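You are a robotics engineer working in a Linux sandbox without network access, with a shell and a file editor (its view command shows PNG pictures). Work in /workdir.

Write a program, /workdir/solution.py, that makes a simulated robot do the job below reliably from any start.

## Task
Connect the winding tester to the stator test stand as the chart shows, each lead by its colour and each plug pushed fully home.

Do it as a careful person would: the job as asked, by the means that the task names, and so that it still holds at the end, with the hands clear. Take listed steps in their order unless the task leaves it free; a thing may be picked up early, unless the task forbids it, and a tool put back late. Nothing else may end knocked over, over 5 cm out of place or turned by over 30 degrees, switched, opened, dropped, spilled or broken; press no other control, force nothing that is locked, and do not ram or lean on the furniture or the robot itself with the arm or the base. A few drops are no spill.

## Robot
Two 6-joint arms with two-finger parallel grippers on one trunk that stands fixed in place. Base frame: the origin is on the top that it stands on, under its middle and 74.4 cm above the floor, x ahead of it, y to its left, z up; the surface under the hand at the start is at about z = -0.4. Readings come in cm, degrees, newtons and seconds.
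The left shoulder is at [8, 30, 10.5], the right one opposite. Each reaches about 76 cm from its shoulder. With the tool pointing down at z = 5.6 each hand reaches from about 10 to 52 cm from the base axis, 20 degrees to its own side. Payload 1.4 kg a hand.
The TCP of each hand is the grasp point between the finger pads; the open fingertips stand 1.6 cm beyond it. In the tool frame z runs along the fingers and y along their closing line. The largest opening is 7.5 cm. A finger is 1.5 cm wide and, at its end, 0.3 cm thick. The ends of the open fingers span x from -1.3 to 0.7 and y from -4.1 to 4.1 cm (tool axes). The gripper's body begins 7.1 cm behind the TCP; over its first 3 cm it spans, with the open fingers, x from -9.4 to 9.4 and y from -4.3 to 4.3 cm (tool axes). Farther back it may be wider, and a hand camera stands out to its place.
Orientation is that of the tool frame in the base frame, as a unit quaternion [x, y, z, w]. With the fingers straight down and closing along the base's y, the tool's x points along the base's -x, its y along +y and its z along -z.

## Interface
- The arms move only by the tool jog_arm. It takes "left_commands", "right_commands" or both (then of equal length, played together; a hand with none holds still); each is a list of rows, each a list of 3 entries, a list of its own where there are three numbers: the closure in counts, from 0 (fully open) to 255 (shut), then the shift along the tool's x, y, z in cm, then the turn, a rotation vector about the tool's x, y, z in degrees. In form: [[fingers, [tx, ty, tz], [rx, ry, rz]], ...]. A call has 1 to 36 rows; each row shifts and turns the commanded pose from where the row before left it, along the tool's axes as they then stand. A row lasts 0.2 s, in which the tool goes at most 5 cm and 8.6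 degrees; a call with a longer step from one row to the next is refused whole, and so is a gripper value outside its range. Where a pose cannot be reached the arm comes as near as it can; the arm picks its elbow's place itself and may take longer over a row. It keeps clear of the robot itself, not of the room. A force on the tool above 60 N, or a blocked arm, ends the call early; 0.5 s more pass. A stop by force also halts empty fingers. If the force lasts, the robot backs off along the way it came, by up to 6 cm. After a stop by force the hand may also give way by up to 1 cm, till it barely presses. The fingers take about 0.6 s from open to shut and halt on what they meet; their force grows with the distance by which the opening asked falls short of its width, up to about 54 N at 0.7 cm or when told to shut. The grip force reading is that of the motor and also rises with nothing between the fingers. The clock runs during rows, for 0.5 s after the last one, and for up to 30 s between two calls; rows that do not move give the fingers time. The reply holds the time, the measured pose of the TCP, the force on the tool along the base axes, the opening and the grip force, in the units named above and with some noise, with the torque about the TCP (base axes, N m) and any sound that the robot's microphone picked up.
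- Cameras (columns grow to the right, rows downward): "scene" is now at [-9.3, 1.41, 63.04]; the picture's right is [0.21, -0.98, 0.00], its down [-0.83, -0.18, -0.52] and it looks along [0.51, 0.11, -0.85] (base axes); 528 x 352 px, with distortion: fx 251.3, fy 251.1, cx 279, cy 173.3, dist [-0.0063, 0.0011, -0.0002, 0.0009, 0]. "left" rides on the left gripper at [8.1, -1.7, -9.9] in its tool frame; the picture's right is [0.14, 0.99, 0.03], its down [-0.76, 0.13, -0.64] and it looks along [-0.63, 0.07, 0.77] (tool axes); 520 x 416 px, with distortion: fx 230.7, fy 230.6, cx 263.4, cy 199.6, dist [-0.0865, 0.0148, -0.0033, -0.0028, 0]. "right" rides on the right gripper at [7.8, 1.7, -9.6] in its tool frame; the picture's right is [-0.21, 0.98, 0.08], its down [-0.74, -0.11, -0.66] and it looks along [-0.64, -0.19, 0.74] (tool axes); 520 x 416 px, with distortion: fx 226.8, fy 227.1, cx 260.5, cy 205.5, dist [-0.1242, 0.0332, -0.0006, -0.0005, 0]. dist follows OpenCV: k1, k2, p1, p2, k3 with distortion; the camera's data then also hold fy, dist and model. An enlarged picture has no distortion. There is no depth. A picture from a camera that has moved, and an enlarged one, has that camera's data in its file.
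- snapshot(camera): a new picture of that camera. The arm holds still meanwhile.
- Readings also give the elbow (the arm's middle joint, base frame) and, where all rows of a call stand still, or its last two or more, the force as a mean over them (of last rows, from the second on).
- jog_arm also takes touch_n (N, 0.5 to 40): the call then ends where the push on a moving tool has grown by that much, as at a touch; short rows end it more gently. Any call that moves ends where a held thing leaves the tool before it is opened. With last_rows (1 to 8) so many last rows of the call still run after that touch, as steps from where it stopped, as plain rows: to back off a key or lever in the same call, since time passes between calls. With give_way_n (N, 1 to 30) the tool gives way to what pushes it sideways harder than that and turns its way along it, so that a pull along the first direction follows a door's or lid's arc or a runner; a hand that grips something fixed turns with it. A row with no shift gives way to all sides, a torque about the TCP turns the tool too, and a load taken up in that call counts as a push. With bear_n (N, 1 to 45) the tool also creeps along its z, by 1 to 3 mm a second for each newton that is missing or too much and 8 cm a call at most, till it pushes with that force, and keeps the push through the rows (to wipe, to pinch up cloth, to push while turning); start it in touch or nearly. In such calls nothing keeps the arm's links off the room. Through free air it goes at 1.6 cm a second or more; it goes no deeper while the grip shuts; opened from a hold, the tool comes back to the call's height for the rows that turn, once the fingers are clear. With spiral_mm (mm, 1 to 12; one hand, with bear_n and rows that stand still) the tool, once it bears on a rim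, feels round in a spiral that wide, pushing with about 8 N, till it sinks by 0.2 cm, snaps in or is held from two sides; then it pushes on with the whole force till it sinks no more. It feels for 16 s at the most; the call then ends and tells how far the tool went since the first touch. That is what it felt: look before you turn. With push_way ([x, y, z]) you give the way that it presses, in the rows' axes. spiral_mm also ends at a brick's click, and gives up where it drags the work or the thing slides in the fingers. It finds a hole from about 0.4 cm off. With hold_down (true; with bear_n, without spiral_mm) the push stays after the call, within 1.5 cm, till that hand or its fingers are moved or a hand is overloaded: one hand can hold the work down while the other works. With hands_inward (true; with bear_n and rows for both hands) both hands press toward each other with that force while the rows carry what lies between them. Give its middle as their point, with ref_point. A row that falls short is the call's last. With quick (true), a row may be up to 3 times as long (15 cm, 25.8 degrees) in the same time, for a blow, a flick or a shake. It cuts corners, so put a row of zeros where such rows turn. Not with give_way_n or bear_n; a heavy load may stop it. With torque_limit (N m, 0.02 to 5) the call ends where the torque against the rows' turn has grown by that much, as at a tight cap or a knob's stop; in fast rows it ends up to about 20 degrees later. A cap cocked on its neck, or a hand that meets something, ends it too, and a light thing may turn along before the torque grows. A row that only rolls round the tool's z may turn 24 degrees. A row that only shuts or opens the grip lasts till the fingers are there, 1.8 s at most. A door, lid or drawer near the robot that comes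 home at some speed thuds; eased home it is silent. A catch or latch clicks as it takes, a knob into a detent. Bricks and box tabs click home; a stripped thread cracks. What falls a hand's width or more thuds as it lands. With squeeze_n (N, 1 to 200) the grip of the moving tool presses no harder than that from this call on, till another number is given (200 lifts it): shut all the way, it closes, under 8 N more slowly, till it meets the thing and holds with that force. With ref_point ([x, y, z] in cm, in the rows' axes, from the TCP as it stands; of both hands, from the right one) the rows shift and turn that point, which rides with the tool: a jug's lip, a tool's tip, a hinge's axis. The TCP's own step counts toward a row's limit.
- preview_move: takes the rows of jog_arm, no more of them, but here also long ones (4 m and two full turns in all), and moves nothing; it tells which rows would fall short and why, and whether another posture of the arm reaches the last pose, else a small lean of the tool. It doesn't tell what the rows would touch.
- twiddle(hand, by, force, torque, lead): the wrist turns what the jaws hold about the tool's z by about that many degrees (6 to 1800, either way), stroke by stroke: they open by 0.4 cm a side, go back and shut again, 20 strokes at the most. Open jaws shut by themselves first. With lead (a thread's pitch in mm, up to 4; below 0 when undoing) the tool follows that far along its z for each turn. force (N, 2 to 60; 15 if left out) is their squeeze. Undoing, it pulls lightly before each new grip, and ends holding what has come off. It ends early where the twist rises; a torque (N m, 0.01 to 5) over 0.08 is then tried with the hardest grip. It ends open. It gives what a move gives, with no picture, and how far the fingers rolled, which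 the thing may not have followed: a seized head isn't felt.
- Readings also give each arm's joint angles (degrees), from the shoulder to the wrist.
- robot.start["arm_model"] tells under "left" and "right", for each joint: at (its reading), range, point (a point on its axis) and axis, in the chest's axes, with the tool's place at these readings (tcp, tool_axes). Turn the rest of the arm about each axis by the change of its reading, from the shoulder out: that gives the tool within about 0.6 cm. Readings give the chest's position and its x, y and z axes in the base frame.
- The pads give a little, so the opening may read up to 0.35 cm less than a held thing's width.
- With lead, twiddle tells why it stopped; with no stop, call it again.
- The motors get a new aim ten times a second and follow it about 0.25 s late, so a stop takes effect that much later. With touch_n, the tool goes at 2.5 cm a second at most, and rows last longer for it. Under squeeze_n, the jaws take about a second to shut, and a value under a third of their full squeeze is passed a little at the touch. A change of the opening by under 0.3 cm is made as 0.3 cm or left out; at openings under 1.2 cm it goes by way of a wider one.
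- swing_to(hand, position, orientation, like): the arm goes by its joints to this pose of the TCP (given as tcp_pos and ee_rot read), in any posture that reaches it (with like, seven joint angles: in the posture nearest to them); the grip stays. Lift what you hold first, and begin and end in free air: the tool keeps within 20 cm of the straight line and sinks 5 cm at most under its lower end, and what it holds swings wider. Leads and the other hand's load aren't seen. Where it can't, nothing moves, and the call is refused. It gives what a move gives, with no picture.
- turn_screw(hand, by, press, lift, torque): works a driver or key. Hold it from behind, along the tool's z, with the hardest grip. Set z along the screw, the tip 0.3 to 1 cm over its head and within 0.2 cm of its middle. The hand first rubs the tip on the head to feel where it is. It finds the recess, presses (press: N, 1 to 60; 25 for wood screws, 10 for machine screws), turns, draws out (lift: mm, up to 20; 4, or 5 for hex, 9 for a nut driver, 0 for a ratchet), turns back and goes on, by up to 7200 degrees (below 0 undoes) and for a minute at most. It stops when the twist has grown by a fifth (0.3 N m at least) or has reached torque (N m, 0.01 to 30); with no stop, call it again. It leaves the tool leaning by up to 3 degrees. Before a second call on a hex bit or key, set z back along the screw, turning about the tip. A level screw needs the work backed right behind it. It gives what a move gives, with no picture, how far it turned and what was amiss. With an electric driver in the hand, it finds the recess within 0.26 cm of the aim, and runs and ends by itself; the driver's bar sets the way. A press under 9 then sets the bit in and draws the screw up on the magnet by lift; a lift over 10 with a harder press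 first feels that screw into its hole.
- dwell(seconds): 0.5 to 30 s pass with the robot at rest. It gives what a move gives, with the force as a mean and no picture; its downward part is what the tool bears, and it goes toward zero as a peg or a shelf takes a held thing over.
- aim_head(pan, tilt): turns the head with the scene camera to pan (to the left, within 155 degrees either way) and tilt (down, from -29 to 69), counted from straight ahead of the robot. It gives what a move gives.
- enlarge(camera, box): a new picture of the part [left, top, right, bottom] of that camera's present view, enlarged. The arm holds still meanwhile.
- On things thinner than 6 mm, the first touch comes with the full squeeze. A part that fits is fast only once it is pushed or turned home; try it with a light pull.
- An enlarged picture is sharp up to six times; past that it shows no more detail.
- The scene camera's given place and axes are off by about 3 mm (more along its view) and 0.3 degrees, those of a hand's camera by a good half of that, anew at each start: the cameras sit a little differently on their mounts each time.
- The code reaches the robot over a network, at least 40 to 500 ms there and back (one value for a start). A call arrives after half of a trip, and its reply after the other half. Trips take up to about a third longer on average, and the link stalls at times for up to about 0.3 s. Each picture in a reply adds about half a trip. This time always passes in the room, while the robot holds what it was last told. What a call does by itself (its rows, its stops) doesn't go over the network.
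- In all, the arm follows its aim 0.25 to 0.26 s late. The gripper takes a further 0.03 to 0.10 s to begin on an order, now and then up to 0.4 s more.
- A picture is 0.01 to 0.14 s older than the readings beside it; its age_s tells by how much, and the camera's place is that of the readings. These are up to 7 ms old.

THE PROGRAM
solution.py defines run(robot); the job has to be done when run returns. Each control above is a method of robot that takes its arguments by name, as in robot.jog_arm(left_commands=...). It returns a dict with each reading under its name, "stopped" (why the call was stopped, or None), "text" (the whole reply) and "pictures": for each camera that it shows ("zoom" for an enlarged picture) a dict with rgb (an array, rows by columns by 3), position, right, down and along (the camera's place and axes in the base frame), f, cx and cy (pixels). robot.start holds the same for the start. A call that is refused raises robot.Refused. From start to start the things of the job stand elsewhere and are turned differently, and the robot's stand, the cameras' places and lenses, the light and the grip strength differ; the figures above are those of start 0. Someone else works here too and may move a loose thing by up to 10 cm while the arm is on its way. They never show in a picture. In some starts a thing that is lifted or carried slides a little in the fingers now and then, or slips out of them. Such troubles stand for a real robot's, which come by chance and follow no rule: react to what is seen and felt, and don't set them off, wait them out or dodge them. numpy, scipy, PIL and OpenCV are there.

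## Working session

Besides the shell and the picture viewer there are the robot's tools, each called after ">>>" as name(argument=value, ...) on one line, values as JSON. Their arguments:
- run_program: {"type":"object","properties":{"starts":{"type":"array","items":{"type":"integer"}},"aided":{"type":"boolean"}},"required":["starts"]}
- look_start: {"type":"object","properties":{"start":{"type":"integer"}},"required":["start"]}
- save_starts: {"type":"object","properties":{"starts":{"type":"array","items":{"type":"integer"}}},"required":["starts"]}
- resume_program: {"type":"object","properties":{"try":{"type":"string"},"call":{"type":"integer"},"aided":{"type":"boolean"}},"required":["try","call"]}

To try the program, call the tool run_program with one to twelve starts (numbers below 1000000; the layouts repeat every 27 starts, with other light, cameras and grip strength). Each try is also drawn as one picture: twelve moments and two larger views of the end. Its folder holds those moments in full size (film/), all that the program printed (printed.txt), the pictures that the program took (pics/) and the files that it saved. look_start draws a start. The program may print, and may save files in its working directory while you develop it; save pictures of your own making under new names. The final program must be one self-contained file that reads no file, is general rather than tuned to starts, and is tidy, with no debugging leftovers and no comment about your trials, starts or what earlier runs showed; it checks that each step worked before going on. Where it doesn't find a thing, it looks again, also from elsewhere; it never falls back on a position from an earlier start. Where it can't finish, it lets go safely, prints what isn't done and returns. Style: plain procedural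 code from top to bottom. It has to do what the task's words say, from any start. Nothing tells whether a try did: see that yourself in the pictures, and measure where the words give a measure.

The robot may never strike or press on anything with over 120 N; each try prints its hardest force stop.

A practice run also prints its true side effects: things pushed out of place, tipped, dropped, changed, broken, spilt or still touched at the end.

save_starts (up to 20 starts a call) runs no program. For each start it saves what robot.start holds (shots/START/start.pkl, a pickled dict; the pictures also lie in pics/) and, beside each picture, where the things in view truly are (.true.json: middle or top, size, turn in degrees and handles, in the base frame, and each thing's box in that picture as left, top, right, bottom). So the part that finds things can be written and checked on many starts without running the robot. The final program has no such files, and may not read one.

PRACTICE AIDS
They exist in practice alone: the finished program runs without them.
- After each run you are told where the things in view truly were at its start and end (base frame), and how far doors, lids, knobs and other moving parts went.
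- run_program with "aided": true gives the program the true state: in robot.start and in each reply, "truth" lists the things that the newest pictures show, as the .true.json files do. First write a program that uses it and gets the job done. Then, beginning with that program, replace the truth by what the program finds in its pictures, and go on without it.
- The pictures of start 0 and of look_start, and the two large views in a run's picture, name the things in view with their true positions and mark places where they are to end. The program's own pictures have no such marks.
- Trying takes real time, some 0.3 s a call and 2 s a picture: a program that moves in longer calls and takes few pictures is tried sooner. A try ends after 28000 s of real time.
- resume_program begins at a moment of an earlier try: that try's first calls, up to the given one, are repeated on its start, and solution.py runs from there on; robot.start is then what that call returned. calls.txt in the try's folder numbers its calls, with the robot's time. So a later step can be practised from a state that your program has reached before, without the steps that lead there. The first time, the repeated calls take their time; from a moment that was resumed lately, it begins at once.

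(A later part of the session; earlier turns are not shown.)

```bash
cd /workdir && cat parts/10_head.py parts/30_plugs.py
```

```text
"""Connect the winding tester to the stator test stand as the chart shows.

Lengths are in cm and angles in degrees. A pose is a pair (position, 3 x 3 axes).
The sizes of the things are nominal; the scale seen at the sockets multiplies them.
"""
import itertools

import cv2
import numpy as np
from scipy import ndimage
from scipy.optimize import least_squares, linear_sum_assignment
from scipy.spatial.distance import cdist
from scipy.spatial.transform import Rotation

HANDS = ("left", "right")
OTHER = {"left": "right", "right": "left"}
SIDE = {"left": 1.0, "right": -1.0}
COLOURS = ("red", "yellow", "blue", "black", "green")
TINTS = {"red": (1.05, -0.1), "yellow": (0.17, -1.2), "blue": (-0.45, 0.55), "green": (-0.8, -0.55)}
UP = np.array([0.0, 0.0, 1.0])

SOCKET_PITCH = 4.445
SOCKET_HEIGHT = 3.89
DISC_RADIUS = 0.88
DEVICE_WIDTH = 24.0
DEVICE_DEPTH = 13.0
PANEL_HEIGHT = {"tester": 11.2, "stand": 7.4}
STATOR_HEIGHT = 14.6
PLUG_HALF = np.array([1.667, 0.695, 0.695])
PLUG_ROUNDING = 0.3
PIN_LENGTH = 1.76
CABLE_LENGTH = 46.0

FULL_OPENING = 7.5
FINGER_CORNER = np.array([0.5, 0.0, 1.5])
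FINGER_SLOPE = ((0, 1.33, 3.1, 4.9, 5.64, 6.2, 6.6), (1.13, 2.43, 4.3, 5.93, 6.9, 8.2, 9.9))
FRICTION = np.array([0.45, 1.15, 1.0, 0.5, 0.5, 0.5])
STIFFNESS = np.radians([80.0, 80.0, 80.0, 18.0, 18.0, 10.0])
ARM_DOUBT = np.array([1.0, 1.0, 1.0, 2.5, 2.0, 2.5, 0.5, 0.4, 0.4, 0.15, 0.15, 0.15, 0.7, 0.7, 0.7])
PARKED = (26.0, 42.0, 25.0)
PLUGGING_TILT = 41.0
PICK_OPENING = 2.6
HOVER = 5.5

MAP_X = (4.0, 64.0)
MAP_Y = (-56.0, 54.0)
MAP_RES = 10.0
PRINT_RES = 20.0
PIXEL_ORIGIN = 0.5


# ---------------------------------------------------------------- geometry

def unit(v):
    return np.asarray(v, float) / np.linalg.norm(v, axis=-1, keepdims=True)


def turn(vector):
    return Rotation.from_rotvec(np.radians(vector)).as_matrix()


def turn_vector(axes):
    return np.degrees(Rotation.from_matrix(axes).as_rotvec())


def heading(direction):
    return np.degrees(np.arctan2(direction[1], direction[0]))


def wrap(angle):
    return (angle + 180.0) % 360.0 - 180.0


def chain(outer, inner):
    return outer[0] + outer[1] @ inner[0], outer[1] @ inner[1]


def invert(pose):
    return -pose[1].T @ pose[0], pose[1].T


def place(pose, points):
    return pose[0] + np.asarray(points, float) @ pose[1].T


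def nudge(pose, change):
    """The pose shifted along and turned about its own axes."""
    return chain(pose, (np.asarray(change[:3], float), turn(change[3:])))


def gap(pose, goal):
    """Shift and turn, in the outer axes, that lead from the pose to the goal."""
    return np.r_[goal[0] - pose[0], turn_vector(goal[1] @ pose[1].T)]


# ---------------------------------------------------------------- pictures

def as_view(picture):
    axes = np.array([picture["right"], picture["down"], picture["along"]], float).T
    return {"image": np.asarray(picture["rgb"], np.float32),
            "pose": (np.array(picture["position"], float), Rotation.from_matrix(axes).as_matrix()),
            "f": np.array([picture["f"], picture.get("fy", picture["f"])], float),
            "centre": np.array([picture["cx"], picture["cy"]], float) - PIXEL_ORIGIN,
            "dist": picture.get("dist")}


def project(view, points):
    local = (np.asarray(points, float) - view["pose"][0]) @ view["pose"][1]
    depth = np.maximum(local[..., 2], 1e-3)
    x, y = np.clip(local[..., 0] / depth, -50, 50), np.clip(local[..., 1] / depth, -50, 50)
    if view["dist"] is not None:
        k1, k2, p1, p2, k3 = view["dist"]
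        r2 = np.minimum(x * x + y * y, 3.0)
        radial = 1 + r2 * (k1 + r2 * (k2 + r2 * k3))
        x, y = (x * radial + 2 * p1 * x * y + p2 * (r2 + 2 * x * x),
                y * radial + p1 * (r2 + 2 * y * y) + 2 * p2 * x * y)
    return np.stack([x, y], -1) * view["f"] + view["centre"]


def resample(view, points):
    """The picture's colours at a grid of points, and how far inside the picture each lies."""
    pixels = project(view, points).astype(np.float32)
    rows, columns = view["image"].shape[:2]
    inside = np.minimum(pixels, [columns - 1, rows - 1] - pixels).min(-1)
    pixels = np.clip(pixels, -2, max(rows, columns) + 2)
    image = cv2.remap(view["image"], pixels, None, cv2.INTER_CUBIC, borderMode=cv2.BORDER_REPLICATE)
    return np.clip(image, 0, 255), inside


def sample(image, pixels):
    """Bilinear samples at an array of (column, row) pairs."""
    pixels = np.asarray(pixels, np.float32)
    flat = pixels.reshape(-1, pixels.shape[-2], 2)
    values = cv2.remap(image, flat, None, cv2.INTER_LINEAR, borderMode=cv2.BORDER_REPLICATE)
    return values.reshape(pixels.shape[:-1] + image.shape[2:])


def blur(image, sigma):
    return cv2.GaussianBlur(image, (0, 0), sigma)


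def map_points(height):
    x, y = np.meshgrid(np.arange(MAP_X[1], MAP_X[0], -1 / MAP_RES),
                       np.arange(MAP_Y[1], MAP_Y[0], -1 / MAP_RES), indexing="ij")
    return np.stack([x, y, np.full_like(x, height)], -1)


def map_pixels(points):
    points = np.asarray(points, float)
    return np.stack([MAP_Y[1] - points[..., 1], MAP_X[1] - points[..., 0]], -1) * MAP_RES


def table_map(views, height):
    """The pictures laid together on a level plane, as if seen from above."""
    points = map_points(height)
    image = np.zeros(points.shape, np.float32)
    best = np.full(points.shape[:2], -1e9)
    for view in views:
        part, inside = resample(view, points)
        image[inside > best] = part[inside > best]
        best = np.maximum(best, inside)
    return image, best > 0


def peak_offset(before, at, after):
    """Where the parabola through three samples peaks, counted from the middle one."""
    return np.clip(0.5 * (after - before) / np.maximum(2 * at - before - after, 1e-9), -1, 1)


def circle(count):
    angles = np.arange(count) * 2 * np.pi / count
    return np.stack([np.cos(angles), np.sin(angles)], -1)


# ---------------------------------------------------------------- the plugs
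# A plug's frame lies in the middle of its body: x toward the pin, z up.

def lying_height(cell):
    return cell["table"] + PLUG_HALF[2] * cell["scale"]


def level(pose):
    return pose[0], turn([0, 0, heading(pose[1][:, 0])])


def tints(image):
    """Red over green, blue over green and brightness, all as logarithms."""
    red, green, blue = np.moveaxis(np.log(np.asarray(image, np.float32) + 8), -1, 0)
    return np.stack([red - green, blue - green, np.maximum(red, np.maximum(green, blue))], -1)


def likeness(image, colour):
    """From 0 to 1, how much each pixel looks like a lead of that colour."""
    tint = tints(image)
    off = np.linalg.norm(tint[..., :2], axis=-1)
    if colour == "black":
        bench = np.percentile(tint[..., 2], 75)
        return np.clip((bench - tint[..., 2] - 0.45) / 0.3, 0, 1) * np.clip((0.45 - off) / 0.2, 0, 1)
    wanted = np.array(TINTS[colour], np.float32)
    share = tint[..., :2] @ wanted / (wanted @ wanted)
    aligned = share * np.linalg.norm(wanted) / (off + 1e-6)
    return np.clip((share - 0.45) / 0.25, 0, 1) * np.clip((aligned - 0.8) / 0.08, 0, 1)


def plug_stencil(yaw, res):
    """Weights that answer to a plug seen from above: body and tail on, all round it off."""
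    x, y = np.mgrid[4.4:-4.41:-1 / res, 4.4:-4.41:-1 / res]
    along, across, _ = np.moveaxis(np.stack([x, y, 0 * x], -1) @ turn([0, 0, yaw]), -1, 0)
    across = np.abs(across)
    parts = [(1.0, (np.abs(along) < 1.4) & (across < 0.55)),
             (-0.7, (np.abs(along) < 1.8) & (np.abs(across - 1.45) < 0.25)),
             (-0.6, (np.abs(along - 2.75) < 0.45) & (across < 0.7)),
             (-0.4, (np.abs(along + 3.1) < 0.5) & (np.abs(across - 1.0) < 0.35)),
             (0.3, (np.abs(along + 2.9) < 0.7) & (across < 0.17))]
    return sum(weight * part / part.sum() for weight, part in parts).astype(np.float32)


def plug_candidates(shown, height):
    """Likely poses of plugs in a map of one colour, the best first."""
    small = blur(shown, 1.0)[::2, ::2]
    yaws = np.arange(0, 360, 10)
    scores = np.array([cv2.filter2D(small, -1, plug_stencil(yaw, MAP_RES / 2)) for yaw in yaws])
    best = scores.max(0)
    peaks = np.argwhere((best == ndimage.maximum_filter(best, 11)) & (best > 0.55))
    peaks = sorted(map(tuple, peaks), key=lambda peak: -best[peak])
    points = map_points(height)[::2, ::2]
    return [(best[peak], (points[peak], turn([0, 0, yaws[scores[:, peak[0], peak[1]].argmax()]])))
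            for peak in peaks]


def plug_cloud(scale):
    """Points on the rounded corners of a plug's body."""
    ways = [way for way in itertools.product((0, 0.3, 0.62, 1), repeat=3) if max(way) == 1]
    corner = PLUG_HALF - PLUG_ROUNDING + PLUG_ROUNDING * unit(ways)
    return scale * np.concatenate([corner * signs for signs in itertools.product((-1, 1), repeat=3)])


def outline(view, pose, cloud):
    """Points of a convex body that lie on its outline in the picture, and the outward normals there."""
    pixels = project(view, place(pose, cloud))
    hull = cv2.convexHull(pixels.astype(np.float32), returnPoints=False).ravel()
    hull = np.r_[hull, hull[0]]
    sides = np.diff(pixels[hull], axis=0)
    along = np.r_[0, np.cumsum(np.linalg.norm(sides, axis=1))]
    spots = (np.arange(96) + 0.5) / 96 * along[-1]
    points = np.stack([np.interp(spots, along, values) for values in cloud[hull].T], -1)
    return points, unit(sides[np.searchsorted(along, spots) - 1][:, ::-1] * [1, -1])


def fill(view, points):
    """The pixels that the hull of these points covers."""
    mask = np.zeros(view["image"].shape[:2], np.float32)
    return cv2.fillConvexPoly(mask, cv2.convexHull(project(view, points).round().astype(np.int32)), 1.0)


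def find_edges(view, shown, pixels, normals, reach, width):
    """Where the colour ends along each normal, and how clearly."""
    steps = np.arange(-reach - width, reach + width, 0.5)
    spots = pixels[:, None] + normals[:, None] * steps[:, None]
    window = np.r_[np.ones(round(2 * width)), 0, -np.ones(round(2 * width))] / round(2 * width)
    drop = ndimage.correlate1d(sample(shown, spots), window, axis=1)
    slope = np.linalg.norm(ndimage.gaussian_filter1d(sample(view["image"], spots), 1.6, axis=1, order=1), axis=-1)
    score = np.clip(drop, 0, 1) ** 2 * np.sqrt(slope) * np.clip(1.2 - 0.5 * np.abs(steps) / reach, 0, 1)
    best = np.clip((score * (np.abs(steps) <= reach)).argmax(1), 3, len(steps) - 4)
    each = np.arange(len(pixels))
    best += np.argmax([slope[each, best + k] for k in range(-2, 3)], axis=0) - 2
    return steps[best] + 0.5 * peak_offset(*(slope[each, best + k] for k in (-1, 0, 1))), drop[each, best]


def fit_plug(cell, view, colour, guess, doubt, search):
    """The plug's pose from its outline, and the share of the outline that fits.

    doubt tells how far the guess may be off along and about its own axes;
    the plug is sought up to search cm from it. Seen from behind, its long faces
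    mirror the room, so that only its rear face counts."""
    cloud = whole = plug_cloud(cell["scale"])
    if unit(guess[0] - view["pose"][0]) @ guess[1][:, 0] > 0.89:
        cloud = whole[whole[:, 0] < 0]
    shown = likeness(blur(view["image"], 1.0), colour)
    per_cm = view["f"][0] / ((guess[0] - view["pose"][0]) @ view["pose"][1][:, 2])
    body = fill(view, place(guess, cloud))
    if per_cm < 0 or body.sum() < (0.8 * per_cm) ** 2:
        return guess, 0.0
    rim = fill(view, place(guess, whole + 0.3 * np.sign(whole))) - fill(view, place(guess, whole))
    left, top, wide, high = cv2.boundingRect((body + rim).astype(np.uint8))
    stencil = (body / body.sum() - 0.7 * rim / max(rim.sum(), 1))[top:top + high, left:left + wide]
    far = round(search * per_cm)
    area = np.pad(shown, far)[top:top + high + 2 * far, left:left + wide + 2 * far]
    away = np.hypot(*np.mgrid[-far:far + 1, -far:far + 1]) / far
    shift = np.array(cv2.minMaxLoc(cv2.matchTemplate(area, stencil, cv2.TM_CCORR) - 0.1 * away ** 2)[3]) - far
    change = np.zeros(6)
    for reach in (None, 0.35, 0.2, 0.12, 0.08):
        points, normals = outline(view, nudge(guess, change), cloud)
        pixels = project(view, place(nudge(guess, change), points))
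        if reach is None:
            offsets, clear, noise = normals @ shift, np.ones(len(points)), 0.3
        else:
            offsets, clear = find_edges(view, shown, pixels, normals, max(reach * per_cm, 2), max(0.1 * per_cm, 2))
            noise = max(reach / 4, 0.5 / per_cm)
        weight = np.clip((clear - 0.12) / 0.25, 0, 1)

        def errors(change):
            moved = project(view, place(nudge(guess, change), points)) - pixels
            return ((moved * normals).sum(1) - offsets) / per_cm / noise

        def misfit(change):
            error = errors(change)
            return np.r_[0.5 * weight * np.sign(error) * np.sqrt(np.log1p(error ** 2)), change / doubt]

        change = least_squares(misfit, change, x_scale=[0.1, 0.1, 0.1, 3, 3, 3], max_nfev=15).x
    keep("fit", view=view, colour=colour, guess=guess, doubt=doubt, search=search, scale=cell["scale"], pose=nudge(guess, change), edges=pixels + normals * offsets[:, None], weight=weight)  #DBG
    return nudge(guess, change), np.mean(weight * (np.abs(errors(change)) < 2))


def fit_pitch(cell, view, pose, doubt):
    """Tips a plug that is seen from behind about its rear face, till its top ends where the picture shows."""
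    pitches = np.arange(-9, 9.01, 0.1)
    rear = np.array([(PLUG_ROUNDING - PLUG_HALF[0]) * cell["scale"], 0, 0])
    poses = [chain(nudge(pose, [*rear, 0, -pitch, 0]), (-rear, np.eye(3))) for pitch in pitches]
    edge = np.outer(np.linspace(-0.3, 0.3, 25), [0, 1, 0]) + PLUG_HALF[2] * cell["scale"] * UP
    pixels = project(view, [place(each, edge - rear) for each in poses])
    start = project(view, place(pose, edge + rear))
    beyond = (pixels - start)[:, 0] @ unit(pixels[-1, 0] - pixels[0, 0]) > 0.3 * np.linalg.norm(start[-1] - start[0])
    slope = np.linalg.norm(np.median(ndimage.gaussian_filter1d(
        np.log(sample(view["image"], pixels) + 20), 2.0, axis=0, order=1), axis=1), axis=1) * beyond
    earlier = np.maximum.accumulate(np.r_[np.zeros(8), slope[:-8]])
    score = slope / (earlier + 0.004) * np.exp(-0.5 * (pitches / doubt) ** 2)
    best = (score * (slope == ndimage.maximum_filter1d(slope, 9))).argmax()
    note("pitch", pitches[best], score[best], slope[best] * 100)  #DBG
    amend(pose=poses[best] if score[best] > 1.0 else pose)  #DBG
    return poses[best] if score[best] > 1.0 else pose
```

```bash
cd /workdir && cat parts/70_plugging.py parts/90_job.py
```

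```text
# ---------------------------------------------------------------- plugging in
# A tip is the place of the pin's end, counted from the socket's mouth in the panel's axes.

def pin_end(cell):
    return np.array([(PLUG_HALF[0] + PIN_LENGTH) * cell["scale"], 0.0, 0.0])


def tool_for(cell, hand, mouth, tip):
    """The tool's pose that holds the plug square to the panel with its pin's end at tip."""
    return chain(chain(mouth, (tip - pin_end(cell), np.eye(3))), invert(cell[hand]["held"]))


def joints_for(cell, hand, mouth, tip):
    return solve(cell[hand]["fitted"], [tool_for(cell, hand, mouth, tip)])[0][0]


def sight_socket(cell, hand, device, colour):
    """The pose of the socket's mouth and the held plug's tip, as the hand's camera sees them."""
    panel = sight_panel(cell, hand, device)
    if not panel:
        return None, None
    mouth = socket_pose(device, colour, panel)
    return mouth, place(chain(invert(mouth), chain(tool_pose(cell, hand), cell[hand]["held"])), pin_end(cell))


def socket_pose(device, colour, panel):
    return chain(panel, (socket_places(device)[device["sockets"][colour]], np.eye(3)))


def measure_held(cell, hand, colour):
    """Measures where the plug sits in the fingers. False if it doesn't sit as it was taken."""
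    arm, tool = cell[hand], tool_pose(cell, hand)
    guess = chain(tool, arm["held"])
    view = close_up(cell, hand, guess[0], 5)
    pose, quality = fit_plug(cell, view, colour, guess, [0.4, 0.3, 0.3, 0.3, 0.05, 0.05], 0.6)
    note("held", colour, chain(invert(guess), pose)[0], quality)  #DBG
    if quality > 0.2:
        arm["held"] = chain(invert(tool), fit_pitch(cell, view, pose, 4.0))
    return holds_plug(cell, hand) and quality > 0.2


def line_up(cell, hand, device, colour, bias):
    """Brings the pin's end close before the socket. Gives the mouth's pose, or None."""
    for _ in range(8):
        mouth, tip = sight_socket(cell, hand, device, colour)
        if not mouth:
            return None
        off = tip - bias
        note("line", off)  #DBG
        aside = np.linalg.norm(off[1:])
        if aside < 0.07 and off[0] > -0.6:
            break
        back = 0.35 if aside < 0.4 and off[0] > -1.5 else 0.9
        settle(cell, hand, joints_for(cell, hand, mouth, bias - [back, 0, 0]), 0.035, True)
    return mouth


def pushing_aim(cell, hand, mouth, tip, way, force=0.0):
    """The aim that takes the pin's end to tip, going in (way 1) or out (-1), and pushes on by force newtons."""
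    arm, ahead = cell[hand], mouth[1][:, 0]
    joints = joints_for(cell, hand, mouth, tip)
    ways = np.linalg.solve(forward(arm["fitted"], joints)[2][0], np.r_[way * ahead, 0, 0, 0])
    return joints + leads(arm, np.clip(10 * ways, -1, 1)) + strain(arm, joints, arm["held"][0], force * ahead)


def find_hole(cell, hand, device, colour):
    """Feeds the pin into the socket, trying round the best guess. False if it stays outside."""
    arm = cell[hand]
    bias = np.median(arm["biases"] + [[-0.2, 0, 0]], axis=0)
    for aside, up in ((0, 0), (0, 0.17), (0, -0.17), (0.17, 0.05), (-0.17, 0.05), (0, 0.35), (0, -0.35)):
        guess = bias + [0, aside, up]
        mouth = line_up(cell, hand, device, colour, guess)
        if not mouth:
            return False
        path = [pushing_aim(cell, hand, mouth, guess + [depth, 0, 0], 1, force)
                for depth, force in ((-0.2, 0), (0.3, 1.5), (1.2, 2.5))]
        if not drive(cell, hand, path, 0.3, rest=2):
            return False
        _, tip = sight_socket(cell, hand, device, colour)
        note("FED", colour, device["kind"], "guess", guess, "tip", tip)  #DBG
        if tip is not None and tip[0] - bias[0] > 0.55:
            return True
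        drive(cell, hand, [pushing_aim(cell, hand, mouth, guess - [1.0, 0, 0], -1)], 0.7, rest=2)
        if not measure_held(cell, hand, colour):
            return False
    return False


def choose_hold(cell, hand, device, colour, working):
    """Merit and pose for this hand's shut fingers on the device's top, beside the other arm's working joints."""
    arm, side = cell[hand], SIDE[hand]
    across = socket_places(device)[device["sockets"][colour], 1] / device["scale"]
    tops = {"stand": [(9, 0, STATOR_HEIGHT)],
            "tester": [(x, share * across, PANEL_HEIGHT["tester"]) for x in (7, 10) for share in (0, 0.9)]}[device["kind"]]
    tops = place(device["pose"], (np.array(tops) - SOCKET_HEIGHT * UP) * device["scale"])
    outward = heading(tops[0] - arm["model"]["points"][0])
    tools = [(top - axes @ FINGER_CORNER, axes) for top in tops for axes in (
        hand_axes(outward - side * yaw, tilt) @ turn([0, 0, spin])
        for yaw, tilt, spin in itertools.product(range(-10, 61, 10), range(20, 81, 6), (-60, -30, 0, 30, 60)))]
    joints, room = solve(arm["fitted"], tools + [shifted(tool, 3 * UP) for tool in tools])
    centres, radii = arm_cloud(arm, joints[:len(tools)], 0.0)
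    apart = cloud_gap((centres, radii), arm_cloud(cell[OTHER[hand]], working, 2 * PLUG_HALF[1]))
    tips = np.array([tool[0] for tool in tools])
    clear = (room_at(cell, centres) - radii + 9 * (np.linalg.norm(centres - tips[:, None], axis=-1) < 4)).min(1)
    merits = (np.min([apart / 3.5, (room.reshape(2, -1).min(0) - 5) / 15, clear / 1.2], axis=0).clip(max=1)
              - 0.4 * np.array([tool[1][2, 2] for tool in tools]))
    note("hold", hand, merits.max(), "apart", apart[merits.argmax()], "clear", clear[merits.argmax()], joints[merits.argmax()].round())  #DBG
    return merits.max(), tools[merits.argmax()]


def plugging_hand(cell, device, colour):
    """The hand that is to plug this lead in, so that the other can hold the device."""
    mouth = socket_pose(device, colour, device["pose"])
    tools = [chain(chain(mouth, ([-back, 0, 0], np.eye(3))), plugging_grip(cell)) for back in (6, 1.5, -3)]
    merits = {}
    for hand in HANDS:
        joints, room = solve(cell[hand]["fitted"], tools)
        merits[hand] = (min(choose_hold(cell, OTHER[hand], device, colour, joints[1])[0], room.min() / 12, 1)
                        - np.linalg.norm(mouth[0] - cell[hand]["model"]["points"][0]) / 100)
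    note("hands", colour, device["kind"], merits)  #DBG
    return max(HANDS, key=merits.get)


def push(cell, hand, device, colour, forces, holder=None):
    """Pushes the plug with one force after another, till it snaps home (True) or the device gives way."""
    snaps = cell["snaps"]
    first, tip = sight_socket(cell, hand, device, colour)
    mouth = first
    for force in forces:
        if not mouth or cell["snaps"] > snaps or (mouth[0] - first[0]) @ first[1][:, 0] > (0.9 if holder else 0.3):
            break
        shares = (0.25, 0.5, 0.75, 1, 1, 1, 1, 1, 0.75, 0.5, 0.25, 0, 0)
        aims = {hand: [pushing_aim(cell, hand, mouth, tip + [0.3, 0, 0], 1, share * force) for share in shares]}
        if holder:
            arm, joints = cell[holder], read_joints(cell, holder)
            load = min(3 + 0.7 * force, 15) * UP + 0.35 * force * mouth[1][:, 0]
            aims[holder] = [joints + leads(arm, 0) + strain(arm, joints, FINGER_CORNER, -3 * UP - share * load)
                            for share in shares]
        if not jog(cell, aims):
            break
        mouth, tip = sight_socket(cell, hand, device, colour)
        note("PUSH", colour, device["kind"], force, tip, mouth and gap(first, mouth)[[0, 1, 5]], holder and tool_pose(cell, holder)[0], cell["snaps"] > snaps)  #DBG
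    if mouth and cell["snaps"] > snaps:
        cell[hand]["biases"].append(tip - [PIN_LENGTH * cell["scale"], 0, 0])
        note("BIAS", colour, hand, cell[hand]["biases"][-1])  #DBG
        measure_held(cell, hand, colour)  #DBG
    return cell["snaps"] > snaps


def press_home(cell, hand, device, colour):
    """Pushes the plug till it snaps home. If the device gives way, the other hand holds it."""
    if push(cell, hand, device, colour, (4, 6, 8, 10, 12, 15, 18, 22)):
        return True
    other, home = OTHER[hand], False
    merit, hold = choose_hold(cell, other, device, colour, read_joints(cell, hand))
    cell[other]["opening"] = 0.0
    if merit > 0.3 and travel(cell, other, shifted(hold, 3 * UP)):
        if glide(cell, other, shifted(hold, -0.7 * UP), 0.7):
            note("touch", tool_pose(cell, other)[0] - hold[0], hold[0])  #DBG
            close_up(cell, "scene", hold[0], 50)  #DBG
            home = push(cell, hand, device, colour, (9, 12, 15, 18, 22, 27, 33), other)
        glide(cell, other, shifted(hold, 3 * UP))
    park(cell, other)
    return home


def plug_in(cell, hand, device, colour):
    """Takes the held plug to its socket and pushes it home. False if it is still in the hand."""
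    arm = cell[hand]
    before = tool_for(cell, hand, socket_pose(device, colour, device["pose"]), np.array([-2.0, 0, 0]))
    if not travel(cell, hand, shifted(before, 2.5 * UP), 2.5) or not measure_held(cell, hand, colour):
        return False
    mouth, _ = sight_socket(cell, hand, device, colour)
    snaps = cell["snaps"]
    if not (mouth and glide(cell, hand, tool_for(cell, hand, mouth, np.array([-1.3, 0, 0])), 1.0)
            and find_hole(cell, hand, device, colour)):
        glide(cell, hand, before)
        return False
    device["plugged"][colour] = cell["snaps"] > snaps or press_home(cell, hand, device, colour)
    note("PLUGGED", colour, device["kind"], device["plugged"][colour])  #DBG
    drive(cell, hand, [read_joints(cell, hand) + leads(arm, 0)], 1.0, rest=1)
    set_fingers(cell, hand, PICK_OPENING)
    arm["held"] = None
    glide(cell, hand, shifted(tool_pose(cell, hand), device["pose"][1] @ [-2.5, 0, 4.5]))
    return True


# ---------------------------------------------------------------- the job

def standing_out(cell, device, colour, view):
    """How far a plug stands out of its socket in a view of the panel, or None if it isn't there."""
    home = socket_places(device)[device["sockets"][colour]] - [PLUG_HALF[0] * cell["scale"], 0, 0], np.eye(3)
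    pose, quality = fit_plug(cell, view, colour, home, [0.6, 0.03, 0.01, 8, 0.5, 0.5], 0.5)
    note("seat", device["kind"], colour, home[0][0] - pose[0][0], turn_vector(pose[1]), quality)  #DBG
    return home[0][0] - pose[0][0] if quality > 0.3 else None


def look_round(cell):
    """With the hands out of the way, sees where the devices and the leads now are."""
    for hand in HANDS:
        park(cell, hand)
    for device in cell["devices"].values():
        view = follow_device(cell, device)
        for colour in device["plugged"] if view else ():
            standing_out(cell, device, colour, view)
    map_leads(cell)


def open_devices(cell, colour):
    """The devices that still lack this lead, from left to right."""
    return sorted((device for device in cell["devices"].values() if colour not in device["plugged"]),
                  key=lambda device: -device["pose"][0][1])


def next_lead(cell, setbacks, layings):
    """The lead to go on with: a begun one first, then the one nearest to the devices."""
    def rank(colour):
        count = len(open_devices(cell, colour))
        ahead = [max(place(invert(device["pose"]), pose[0])[0] for device in cell["devices"].values()) + pose[0][0]
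                 for _, pose in likely_plugs(cell, colour)[:count]]
        if FIRST: return FIRST.index(colour) if len(open_devices(cell, colour)) == 2 and setbacks[colour] < 2 else 9  #DBG
        return setbacks[colour] // 3, count, not layings[colour], -max(ahead, default=0)

    return min((colour for colour in COLOURS if open_devices(cell, colour) and setbacks[colour] < 9),
               key=rank, default=None)


def advance_lead(cell, colour, layings):
    """Plugs one end of a lead in, or lays it ready for that. False if neither came off."""
    devices = open_devices(cell, colour)
    plugs = sorted(loose_plugs(cell, colour, len(devices)), key=lambda plug: -plug[0][1])
    if len(plugs) < len(devices):
        devices = [min(devices, key=lambda device: abs(device["pose"][0][1] - plug[0][1])) for plug in plugs]
    ends = [(device, plug, plugging_hand(cell, device, colour)) for device, plug in zip(devices, plugs)]
    if ONLY: ends = [e for e in ends if e[0]["kind"] in ONLY] or ends  #DBG
    for device, plug, hand in ends:
        if ready_to_plug(cell, hand, colour, plug):
            note("== PLUG", colour, device["kind"])  #DBG
            lay = take(cell, hand, colour, plug, plugging_grip(cell))
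            if lay and not plug_in(cell, hand, device, colour):
                lay_down(cell, hand, lay)
            layings[colour] = 0
            return colour in device["plugged"]
    options = [(choose_grip(cell, wanted, colour, plug), wanted, plug) for _, plug, wanted in ends]
    options = [option for option in options if option[0]]
    if not options:
        return False
    (_, hand, grip), wanted, plug = max(options, key=lambda option: option[0][0])
    note("== RELAY", colour, hand, "for", wanted)  #DBG
    lay = take(cell, hand, colour, plug, grip)
    if not lay:
        return False
    margin = min(20 + 12 * layings[colour], 50)
    lay_down(cell, hand, choose_spot(cell, hand, wanted, colour, lay, cell[hand]["held"], margin))
    layings[colour] += 1
    return layings[colour] < 3


def run(robot):
    cell = {"robot": robot, "reply": robot.start, "table": -0.55, "devices": {}, "snaps": 0,
            "lenses": {camera: as_view(picture) for camera, picture in robot.start["pictures"].items()}}
    for hand in HANDS:
        cell[hand] = new_arm(robot.start, hand)
    for hand in HANDS:
        park(cell, hand)
    robot.aim_head(pan=0, tilt=55)
    snapshot(cell, "scene")
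    survey_devices(cell, scan_bench(cell))
    cell["devices"]["tester"].update(sockets=dict(zip(COLOURS, range(5))))
    cell["devices"]["stand"].update(sockets=dict(zip(COLOURS, (1, 2, 3, 4, 0))))
    for hand in HANDS:
        calibrate(cell, hand)
        park(cell, hand)
    work(cell)


def work(cell):
    setbacks, layings = dict.fromkeys(COLOURS, 0), dict.fromkeys(COLOURS, 0)
    while True:
        if checkpoint(cell): break  #DBG
        look_round(cell)
        colour = next_lead(cell, setbacks, layings)
        if not colour:
            break
        if not advance_lead(cell, colour, layings):
            note("SETBACK", colour)  #DBG
            setbacks[colour] += 1
```

```bash
cd /workdir && cat parts/40_arms.py
```

```text
# ---------------------------------------------------------------- the arms
# Each arm has the maker's model, in which rows are commanded, and a fitted one,
# which tells where the hand truly is among the things that the head camera has seen.

def read_pose(reply, hand):
    return np.array(reply[f"{hand}_tcp_pos"], float), Rotation.from_quat(reply[f"{hand}_ee_rot"]).as_matrix()


def new_arm(start, hand):
    given = start["arm_model"][hand]
    chest = np.array(start["chest position"], float), np.array(start["chest axes"], float).T
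    moving = np.linalg.norm(given["axis"], axis=1) > 0.5
    tool = np.array(given["tcp"], float), Rotation.from_matrix(np.transpose(given["tool_axes"])).as_matrix()
    model = {"at": np.array(given["at"])[moving], "range": np.array(given["range"])[moving],
             "points": place(chest, given["point"])[moving],
             "axes": unit(np.array(given["axis"])[moving] @ chest[1].T), "tool": chain(chest, tool)}
    return {"model": model, "fitted": model, "moving": moving, "sightings": [],
            "mount": chain(invert(read_pose(start, hand)), as_view(start["pictures"][hand])["pose"]),
            "aim": model["at"], "lead": np.outer([-1, 1], FRICTION), "gauged": False,
            "opening": FULL_OPENING, "held": None, "biases": []}


def link_frames(model, joints):
    """For rows of joint angles: the tool's poses, and each joint's places and axes."""
    joints = np.atleast_2d(joints)
    position, axes = np.zeros((len(joints), 3)), np.eye(3)
    anchors, hinges = [], []
    for axis, point, angles in zip(model["axes"], model["points"], (joints - model["at"]).T):
        anchors.append(position + axes @ point)
        axes = axes @ turn(np.outer(angles, axis))
        hinges.append(axes @ axis)
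        position = anchors[-1] - axes @ point
    return chain((position, axes), model["tool"]), np.array(anchors), np.array(hinges)


def forward(model, joints):
    """For rows of joint angles: the tool's positions, its axes, and their change with each joint."""
    (position, axes), anchors, hinges = link_frames(model, joints)
    shifts = np.radians(np.cross(hinges, position - anchors))
    return position, axes, np.concatenate([shifts, hinges], -1).transpose(1, 2, 0)


def pose_at(model, joints):
    position, axes, _ = forward(model, joints)
    return position[0], axes[0]


def solve(model, poses):
    """Joint angles for a list of tool poses, and how many degrees each keeps from the joints' limits."""
    positions, axes = np.array([pose[0] for pose in poses]), np.array([pose[1] for pose in poses])
    joints = np.tile(model["at"], (len(poses), 1))
    low, high = model["range"].T
    for _ in range(30):
        position, turned, rates = forward(model, joints)
        error = np.c_[positions - position, turn_vector(axes @ turned.transpose(0, 2, 1))]
        if np.abs(error).max() < 1e-3:
            break
        back = rates.transpose(0, 2, 1)
        step = np.linalg.solve(back @ rates + 1e-4 * np.eye(6), back @ error[..., None])[..., 0]
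        joints = joints + step / np.maximum(np.abs(step).max(1, keepdims=True) / 20, 1)
        joints = np.c_[np.clip(joints, low, high)[:, :5], wrap(joints[:, 5])]
    room = np.minimum(joints - low, high - joints).min(1)
    return joints, np.where(np.abs(error).max(1) < 0.05, room, -90.0)


def read_joints(cell, hand):
    """The joint readings, sharpened by the finer reading of the tool's position."""
    arm = cell[hand]
    joints = np.array(cell["reply"][f"{hand}_joint angles"], float)[arm["moving"]]
    position, _, rates = forward(arm["model"], joints)
    return joints + np.linalg.pinv(rates[0, :3]) @ (read_pose(cell["reply"], hand)[0] - position[0])


def tool_pose(cell, hand):
    return pose_at(cell[hand]["fitted"], read_joints(cell, hand))


def hand_axes(yaw, tilt, lean=0.0):
    """Fingers down, their sloping side facing yaw, their tips swung forward by tilt and leftward by lean."""
    return turn([0, 0, yaw]) @ turn([lean, 0, 0]) @ turn([0, 180 - tilt, 0])


def add_sighting(cell, hand, camera):
    """Refits the arm's model to one more sighting of where its camera truly is."""
    arm = cell[hand]
    arm["sightings"].append((read_joints(cell, hand), chain(camera, invert(arm["mount"]))))
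    joints, tools = zip(*arm["sightings"])

    def fitted(errors):
        model, shift = arm["model"], errors[6:9]
        return {**model, "at": model["at"] - errors[:6], "points": model["points"] + shift,
                "tool": nudge((model["tool"][0] + shift, model["tool"][1]), errors[9:])}

    def misfit(errors):
        position, axes, _ = forward(fitted(errors), joints)
        shifts = np.array([tool[0] for tool in tools]) - position
        turns = turn_vector(np.array([tool[1] for tool in tools]) @ axes.transpose(0, 2, 1))
        return np.r_[np.arcsinh(np.r_[shifts / 0.15, turns / 0.4]).ravel(), errors / ARM_DOUBT]

    fit = least_squares(misfit, np.zeros(15))
    note("arm fit", hand, fit.x, fit.cost)  #DBG
    arm["fitted"] = fitted(fit.x)


def rows_through(arm, aims):
    poses = list(zip(*forward(arm["model"], [arm["aim"], *aims])[:2]))
    closure = round(255 * (1 - arm["opening"] / FULL_OPENING))
    steps = [chain(invert(before), after) for before, after in zip(poses, poses[1:])]
    return [[closure, shift.round(6).tolist(), turn_vector(axes).round(6).tolist()] for shift, axes in steps]


def jog(cell, aims):
    """Gives each hand named its aims, one a row. False if the robot stopped."""
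    rows = {f"{hand}_commands": rows_through(cell[hand], aims[hand]) for hand in aims}
    for first in range(0, max(map(len, rows.values())), 36):
        cell["reply"] = cell["robot"].jog_arm(**{name: rows[name][first:first + 36] for name in rows})
        cell["snaps"] += "snap" in str(cell["reply"].get("heard"))
        if cell["reply"]["stopped"]:
            note("STOPPED", list(aims), cell["reply"]["stopped"])  #DBG
            for hand in aims:
                cell[hand].update(aim=read_joints(cell, hand), gauged=False)
            return False
    for hand in aims:
        cell[hand]["aim"] = aims[hand][-1]
        note("    drive", hand[0], len(aims[hand]), "q", read_joints(cell, hand).round(), "lead", aims[hand][-1] - read_joints(cell, hand), "tcp", cell["reply"][hand + "_tcp_pos"], "F", cell["reply"][hand + "_contact_force"], "w", cell["reply"][hand + "_width"])  #DBG
    for l in [l for l in cell["reply"]["text"].splitlines() if not l.startswith(("left_", "right_", "chest", "head", "time")) and "allow a turn" not in l]: note("SAYS", l)  #DBG
    return True


def drive(cell, hand, path, pace=3.0, rest=0):
    """Leads the arm's aim through these joint angles at pace cm a row. False if the robot stopped it."""
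    arm = cell[hand]
    aims = [arm["aim"]]
    for first, last in zip([arm["aim"], *path], path):
        position, axes, _ = forward(arm["model"], np.linspace(first, last, 60))
        turns = np.linalg.norm(turn_vector(axes[1:] @ axes[:-1].transpose(0, 2, 1)), axis=1)
        cost = np.r_[0, np.cumsum(np.maximum(np.linalg.norm(np.diff(position, axis=0), axis=1) / pace,
                                             turns / min(7.5, 3 * pace)) + 1e-9)]
        marks = np.linspace(0, cost[-1], int(np.ceil(cost[-1])) + 1)[1:]
        aims.extend(first + np.outer(np.interp(marks, cost, np.linspace(0, 1, 60)), last - first))
    return jog(cell, {hand: aims[1:] + aims[-1:] * rest})


def set_fingers(cell, hand, opening):
    """Opens or shuts the fingers and tells the width that they come to."""
    cell[hand]["opening"] = opening
    drive(cell, hand, [], rest=4)
    return cell["reply"][f"{hand}_width"]


def leads(arm, ways):
    """How far the aim has to run ahead of each joint that is to turn this way (-1, 0 or 1)."""
    return arm["lead"].mean(0) + ways * (arm["lead"][1] - arm["lead"][0]) / 2


def strain(arm, joints, point, force):
    """How far the aim has to lie beyond the joints for a point of the tool to bear on something with this force."""
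    _, axes, rates = forward(arm["fitted"], joints)
    return rates[0].T @ np.r_[np.degrees(force), np.cross(axes[0] @ point, force)] / 100 / STIFFNESS


def move(cell, hand, path, pace=3.0):
    """Like drive, but makes up for the joints' friction."""
    corners = np.array([read_joints(cell, hand), *path])
    ways = np.clip(np.diff(corners, axis=0) / 0.3, -1, 1)
    aims = [joints + leads(cell[hand], 0.85 * way)
            for first, last, way in zip(corners, corners[1:], ways) for joints in (first, last)]
    return drive(cell, hand, aims, pace, rest=2)


def settle(cell, hand, goal, within, free):
    """Creeps up on these joint angles till no joint leaves the tool off by more than within cm.

    What is left over in free air tells the joints' friction in this posture."""
    arm = cell[hand]
    levers = np.maximum(np.linalg.norm(forward(arm["model"], goal)[2][0, :3], axis=0), 0.1)
    for _ in range(2):
        before = read_joints(cell, hand)
        ways = np.sign(goal - before) * (np.abs(goal - before) * levers > within)
        if not ways.any():
            break
        aim = np.where(ways, goal, before) + leads(arm, ways)
        if not drive(cell, hand, [before + leads(arm, 0), aim], rest=3):
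            break
        ahead = aim - read_joints(cell, hand)
        note("  settle", hand, goal - before, "->", goal - read_joints(cell, hand), "lead", ahead)  #DBG
        for row, way in enumerate((-1, 1)):
            learnt = np.clip(ahead, way * FRICTION - 1.0, way * FRICTION + 1.0)
            arm["lead"][row] += np.where(free & (ways == way), 0.8 * (learnt - arm["lead"][row]), 0)


def gauge(cell, hand):
    """Rocks all joints in free air to learn their friction and where the robot's aim lies."""
    arm = cell[hand]
    middle, rock = arm["aim"], 4.0 * np.array([1, 1, -1, 1, 1, 1])
    behind = []
    for way in (1, -1):
        if not drive(cell, hand, [middle - way * rock / 2, middle + way * rock], pace=1.0, rest=3):
            return
        behind.append(arm["aim"] - read_joints(cell, hand))
    arm.update(aim=arm["aim"] - np.mean(behind, axis=0), gauged=True,
               lead=np.outer([-1, 1], np.abs(behind[0] - behind[1]) / 2))
    note("gauge", hand, np.mean(behind, axis=0), arm["lead"][1])  #DBG


# ---------------------------------------------------------------- keeping clear

def hand_cloud(arm, opening):
    """Points on the fingers, the gripper's body, its motor and its camera, in the tool's frame."""
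    points = []
    for up in np.arange(0, 6.7, 1.1):
        ahead = np.interp(up, *FINGER_SLOPE)
        points += [(FINGER_CORNER[0] - along, side * (opening / 2 + 0.3 + 0.33 * up), FINGER_CORNER[2] - up)
                   for along in (0, ahead / 2, ahead) for side in (-1, 1)]
    points += itertools.product((-9.4, -6, -3, 0), (-4.6, 0, 4.6), (-5.5, -9.5))
    points += [(3.3 * x - 4.4, 3.3 * y, z) for x, y in circle(6) for z in (-14, -20)]
    points += list(place(arm["mount"], list(itertools.product((-1.6, 1.6), (-1.6, 1.6), (0, -2.6)))))
    return np.array(points, float)


def device_boxes(device):
    """Boxes (pose, low corner, high corner) that hold a device and the plugs in it."""
    boxes = [([0, -DEVICE_WIDTH / 2, 0], [DEVICE_DEPTH, DEVICE_WIDTH / 2, PANEL_HEIGHT[device["kind"]]])]
    if device["kind"] == "stand":
        boxes += [([1.0, -10, 0], [DEVICE_DEPTH, 10, 10]), ([3.5, -6.5, 0], [DEVICE_DEPTH, 6.5, STATOR_HEIGHT])]
    for colour in device["plugged"]:
        socket = np.array([0, (2 - device["sockets"][colour]) * SOCKET_PITCH, SOCKET_HEIGHT])
        boxes.append((socket - PLUG_HALF * [2, 1, 1], socket + PLUG_HALF * [0, 1, 1]))
    return [(device["pose"], *((np.array(box) - SOCKET_HEIGHT * UP) * device["scale"])) for box in boxes]


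def box_distance(box, points):
    local = place(invert(box[0]), points)
    beyond = np.maximum(box[1] - local, local - box[2])
    return np.linalg.norm(np.maximum(beyond, 0), axis=-1) + np.minimum(beyond.max(-1), 0)


def room_at(cell, points):
    """How far points are from the devices, the trunk and the arms' feet."""
    distances = [box_distance(box, points) for device in cell["devices"].values() for box in device_boxes(device)]
    distances.append(np.linalg.norm(points[..., :2], axis=-1) - 7.0)
    for hand in HANDS:
        foot = cell[hand]["model"]["points"][0]
        distances.append(np.maximum(np.linalg.norm((points - foot)[..., :2], axis=-1) - 6.5, points[..., 2] - 16))
    return np.min(distances, axis=0)


def arm_cloud(arm, joints, opening):
    """For rows of joint angles, balls (centres and radii) that stand for the links, the hand and its plug."""
    (position, axes), anchors, _ = link_frames(arm["fitted"], joints)
    cloud = hand_cloud(arm, opening)
    if arm["held"]:
        cloud = np.r_[cloud, place(arm["held"], [[PLUG_HALF[0] + PIN_LENGTH, 0, 0]])]
    links = np.concatenate([np.linspace(anchors[2], anchors[3], 8), anchors[4:]]).transpose(1, 0, 2)
    return (np.concatenate([position[:, None] + cloud @ axes.transpose(0, 2, 1), links], axis=1),
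            np.r_[np.zeros(len(cloud)), np.linspace(6.5, 4.0, 8), 4.0, 4.0])


def clearance(cell, hand, joints, opening):
    """For rows of joint angles, how near the arm and its plug come to anything but the bench."""
    other = cell[OTHER[hand]]
    centres, radii = arm_cloud(cell[hand], joints, opening)
    beside = arm_cloud(other, read_joints(cell, OTHER[hand]), other["opening"])
    return np.minimum((room_at(cell, centres) - radii).min(1), cloud_gap((centres, radii), beside))


def cloud_gap(moving, standing):
    """For each posture of one arm, how near it comes to the other, allowing for the space between the balls."""
    return np.array([(cdist(centres, standing[0][0]) - moving[1][:, None] - standing[1]).min() - 2.0
                     for centres in moving[0]])


def shifted(pose, shift):
    return pose[0] + shift, pose[1]


def travel(cell, hand, goal, pace=3.5):
    """Takes the tool to a pose, on the lowest way that keeps clear. False if it didn't get there."""
    arm = cell[hand]
    here, now = tool_pose(cell, hand), read_joints(cell, hand)
    best = -np.inf, None
    for rise, back in ((0, 0), (3, 0), (2, 4), (7, 0), (6, 7), (12, 0), (12, 7), (18, 0)):
        top = min(here[0][2], goal[0][2]) + rise
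        vias = [shifted(pose, [-back, 0, max(top - pose[0][2], 0)]) for pose in (here, goal)] if rise else []
        path, room = solve(arm["fitted"], vias + [goal])
        if room.min() < 0:
            continue
        fine = np.concatenate([np.linspace(first, last, 25) for first, last in zip([now, *path], path)])
        clear = clearance(cell, hand, fine, arm["opening"])
        heights = forward(arm["fitted"], fine)[0][:, 2]
        spare = min(clear.min() - min(2.5, clear[0], clear[-1]),
                    heights.min() - min(cell["table"] + 6, heights[0], heights[-1]))
        if spare > best[0]:
            best = spare, path
        if spare > -0.3:
            break
    note("  travel", hand, best[0], rise, room.min(), goal[0])  #DBG
    return best[0] > -2.0 and move(cell, hand, best[1], pace)


def glide(cell, hand, goal, pace=1.5, within=None):
    """Takes the tool to a pose in a straight line. False if it didn't get there."""
    here = tool_pose(cell, hand)
    change = gap(here, goal)
    count = int(np.linalg.norm(change[:3]) // 5) + 1
    path, room = solve(cell[hand]["fitted"], [(here[0] + share * change[:3], turn(share * change[3:]) @ here[1])
                                              for share in np.arange(1, count + 1) / count])
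    if room.min() < 0 or not move(cell, hand, path, pace):
        return False
    if within:
        settle(cell, hand, path[-1], within, goal[0][2] > cell["table"] + 3)
    return True


def park(cell, hand):
    """Takes a hand up and out of the head camera's view of the work."""
    goal = np.array(PARKED) * [1, SIDE[hand], 1], hand_axes(30 * SIDE[hand], 35)
    if np.linalg.norm(tool_pose(cell, hand)[0] - goal[0]) > 5:
        travel(cell, hand, goal, 4.5)
    if not cell[hand]["gauged"]:
        gauge(cell, hand)
```

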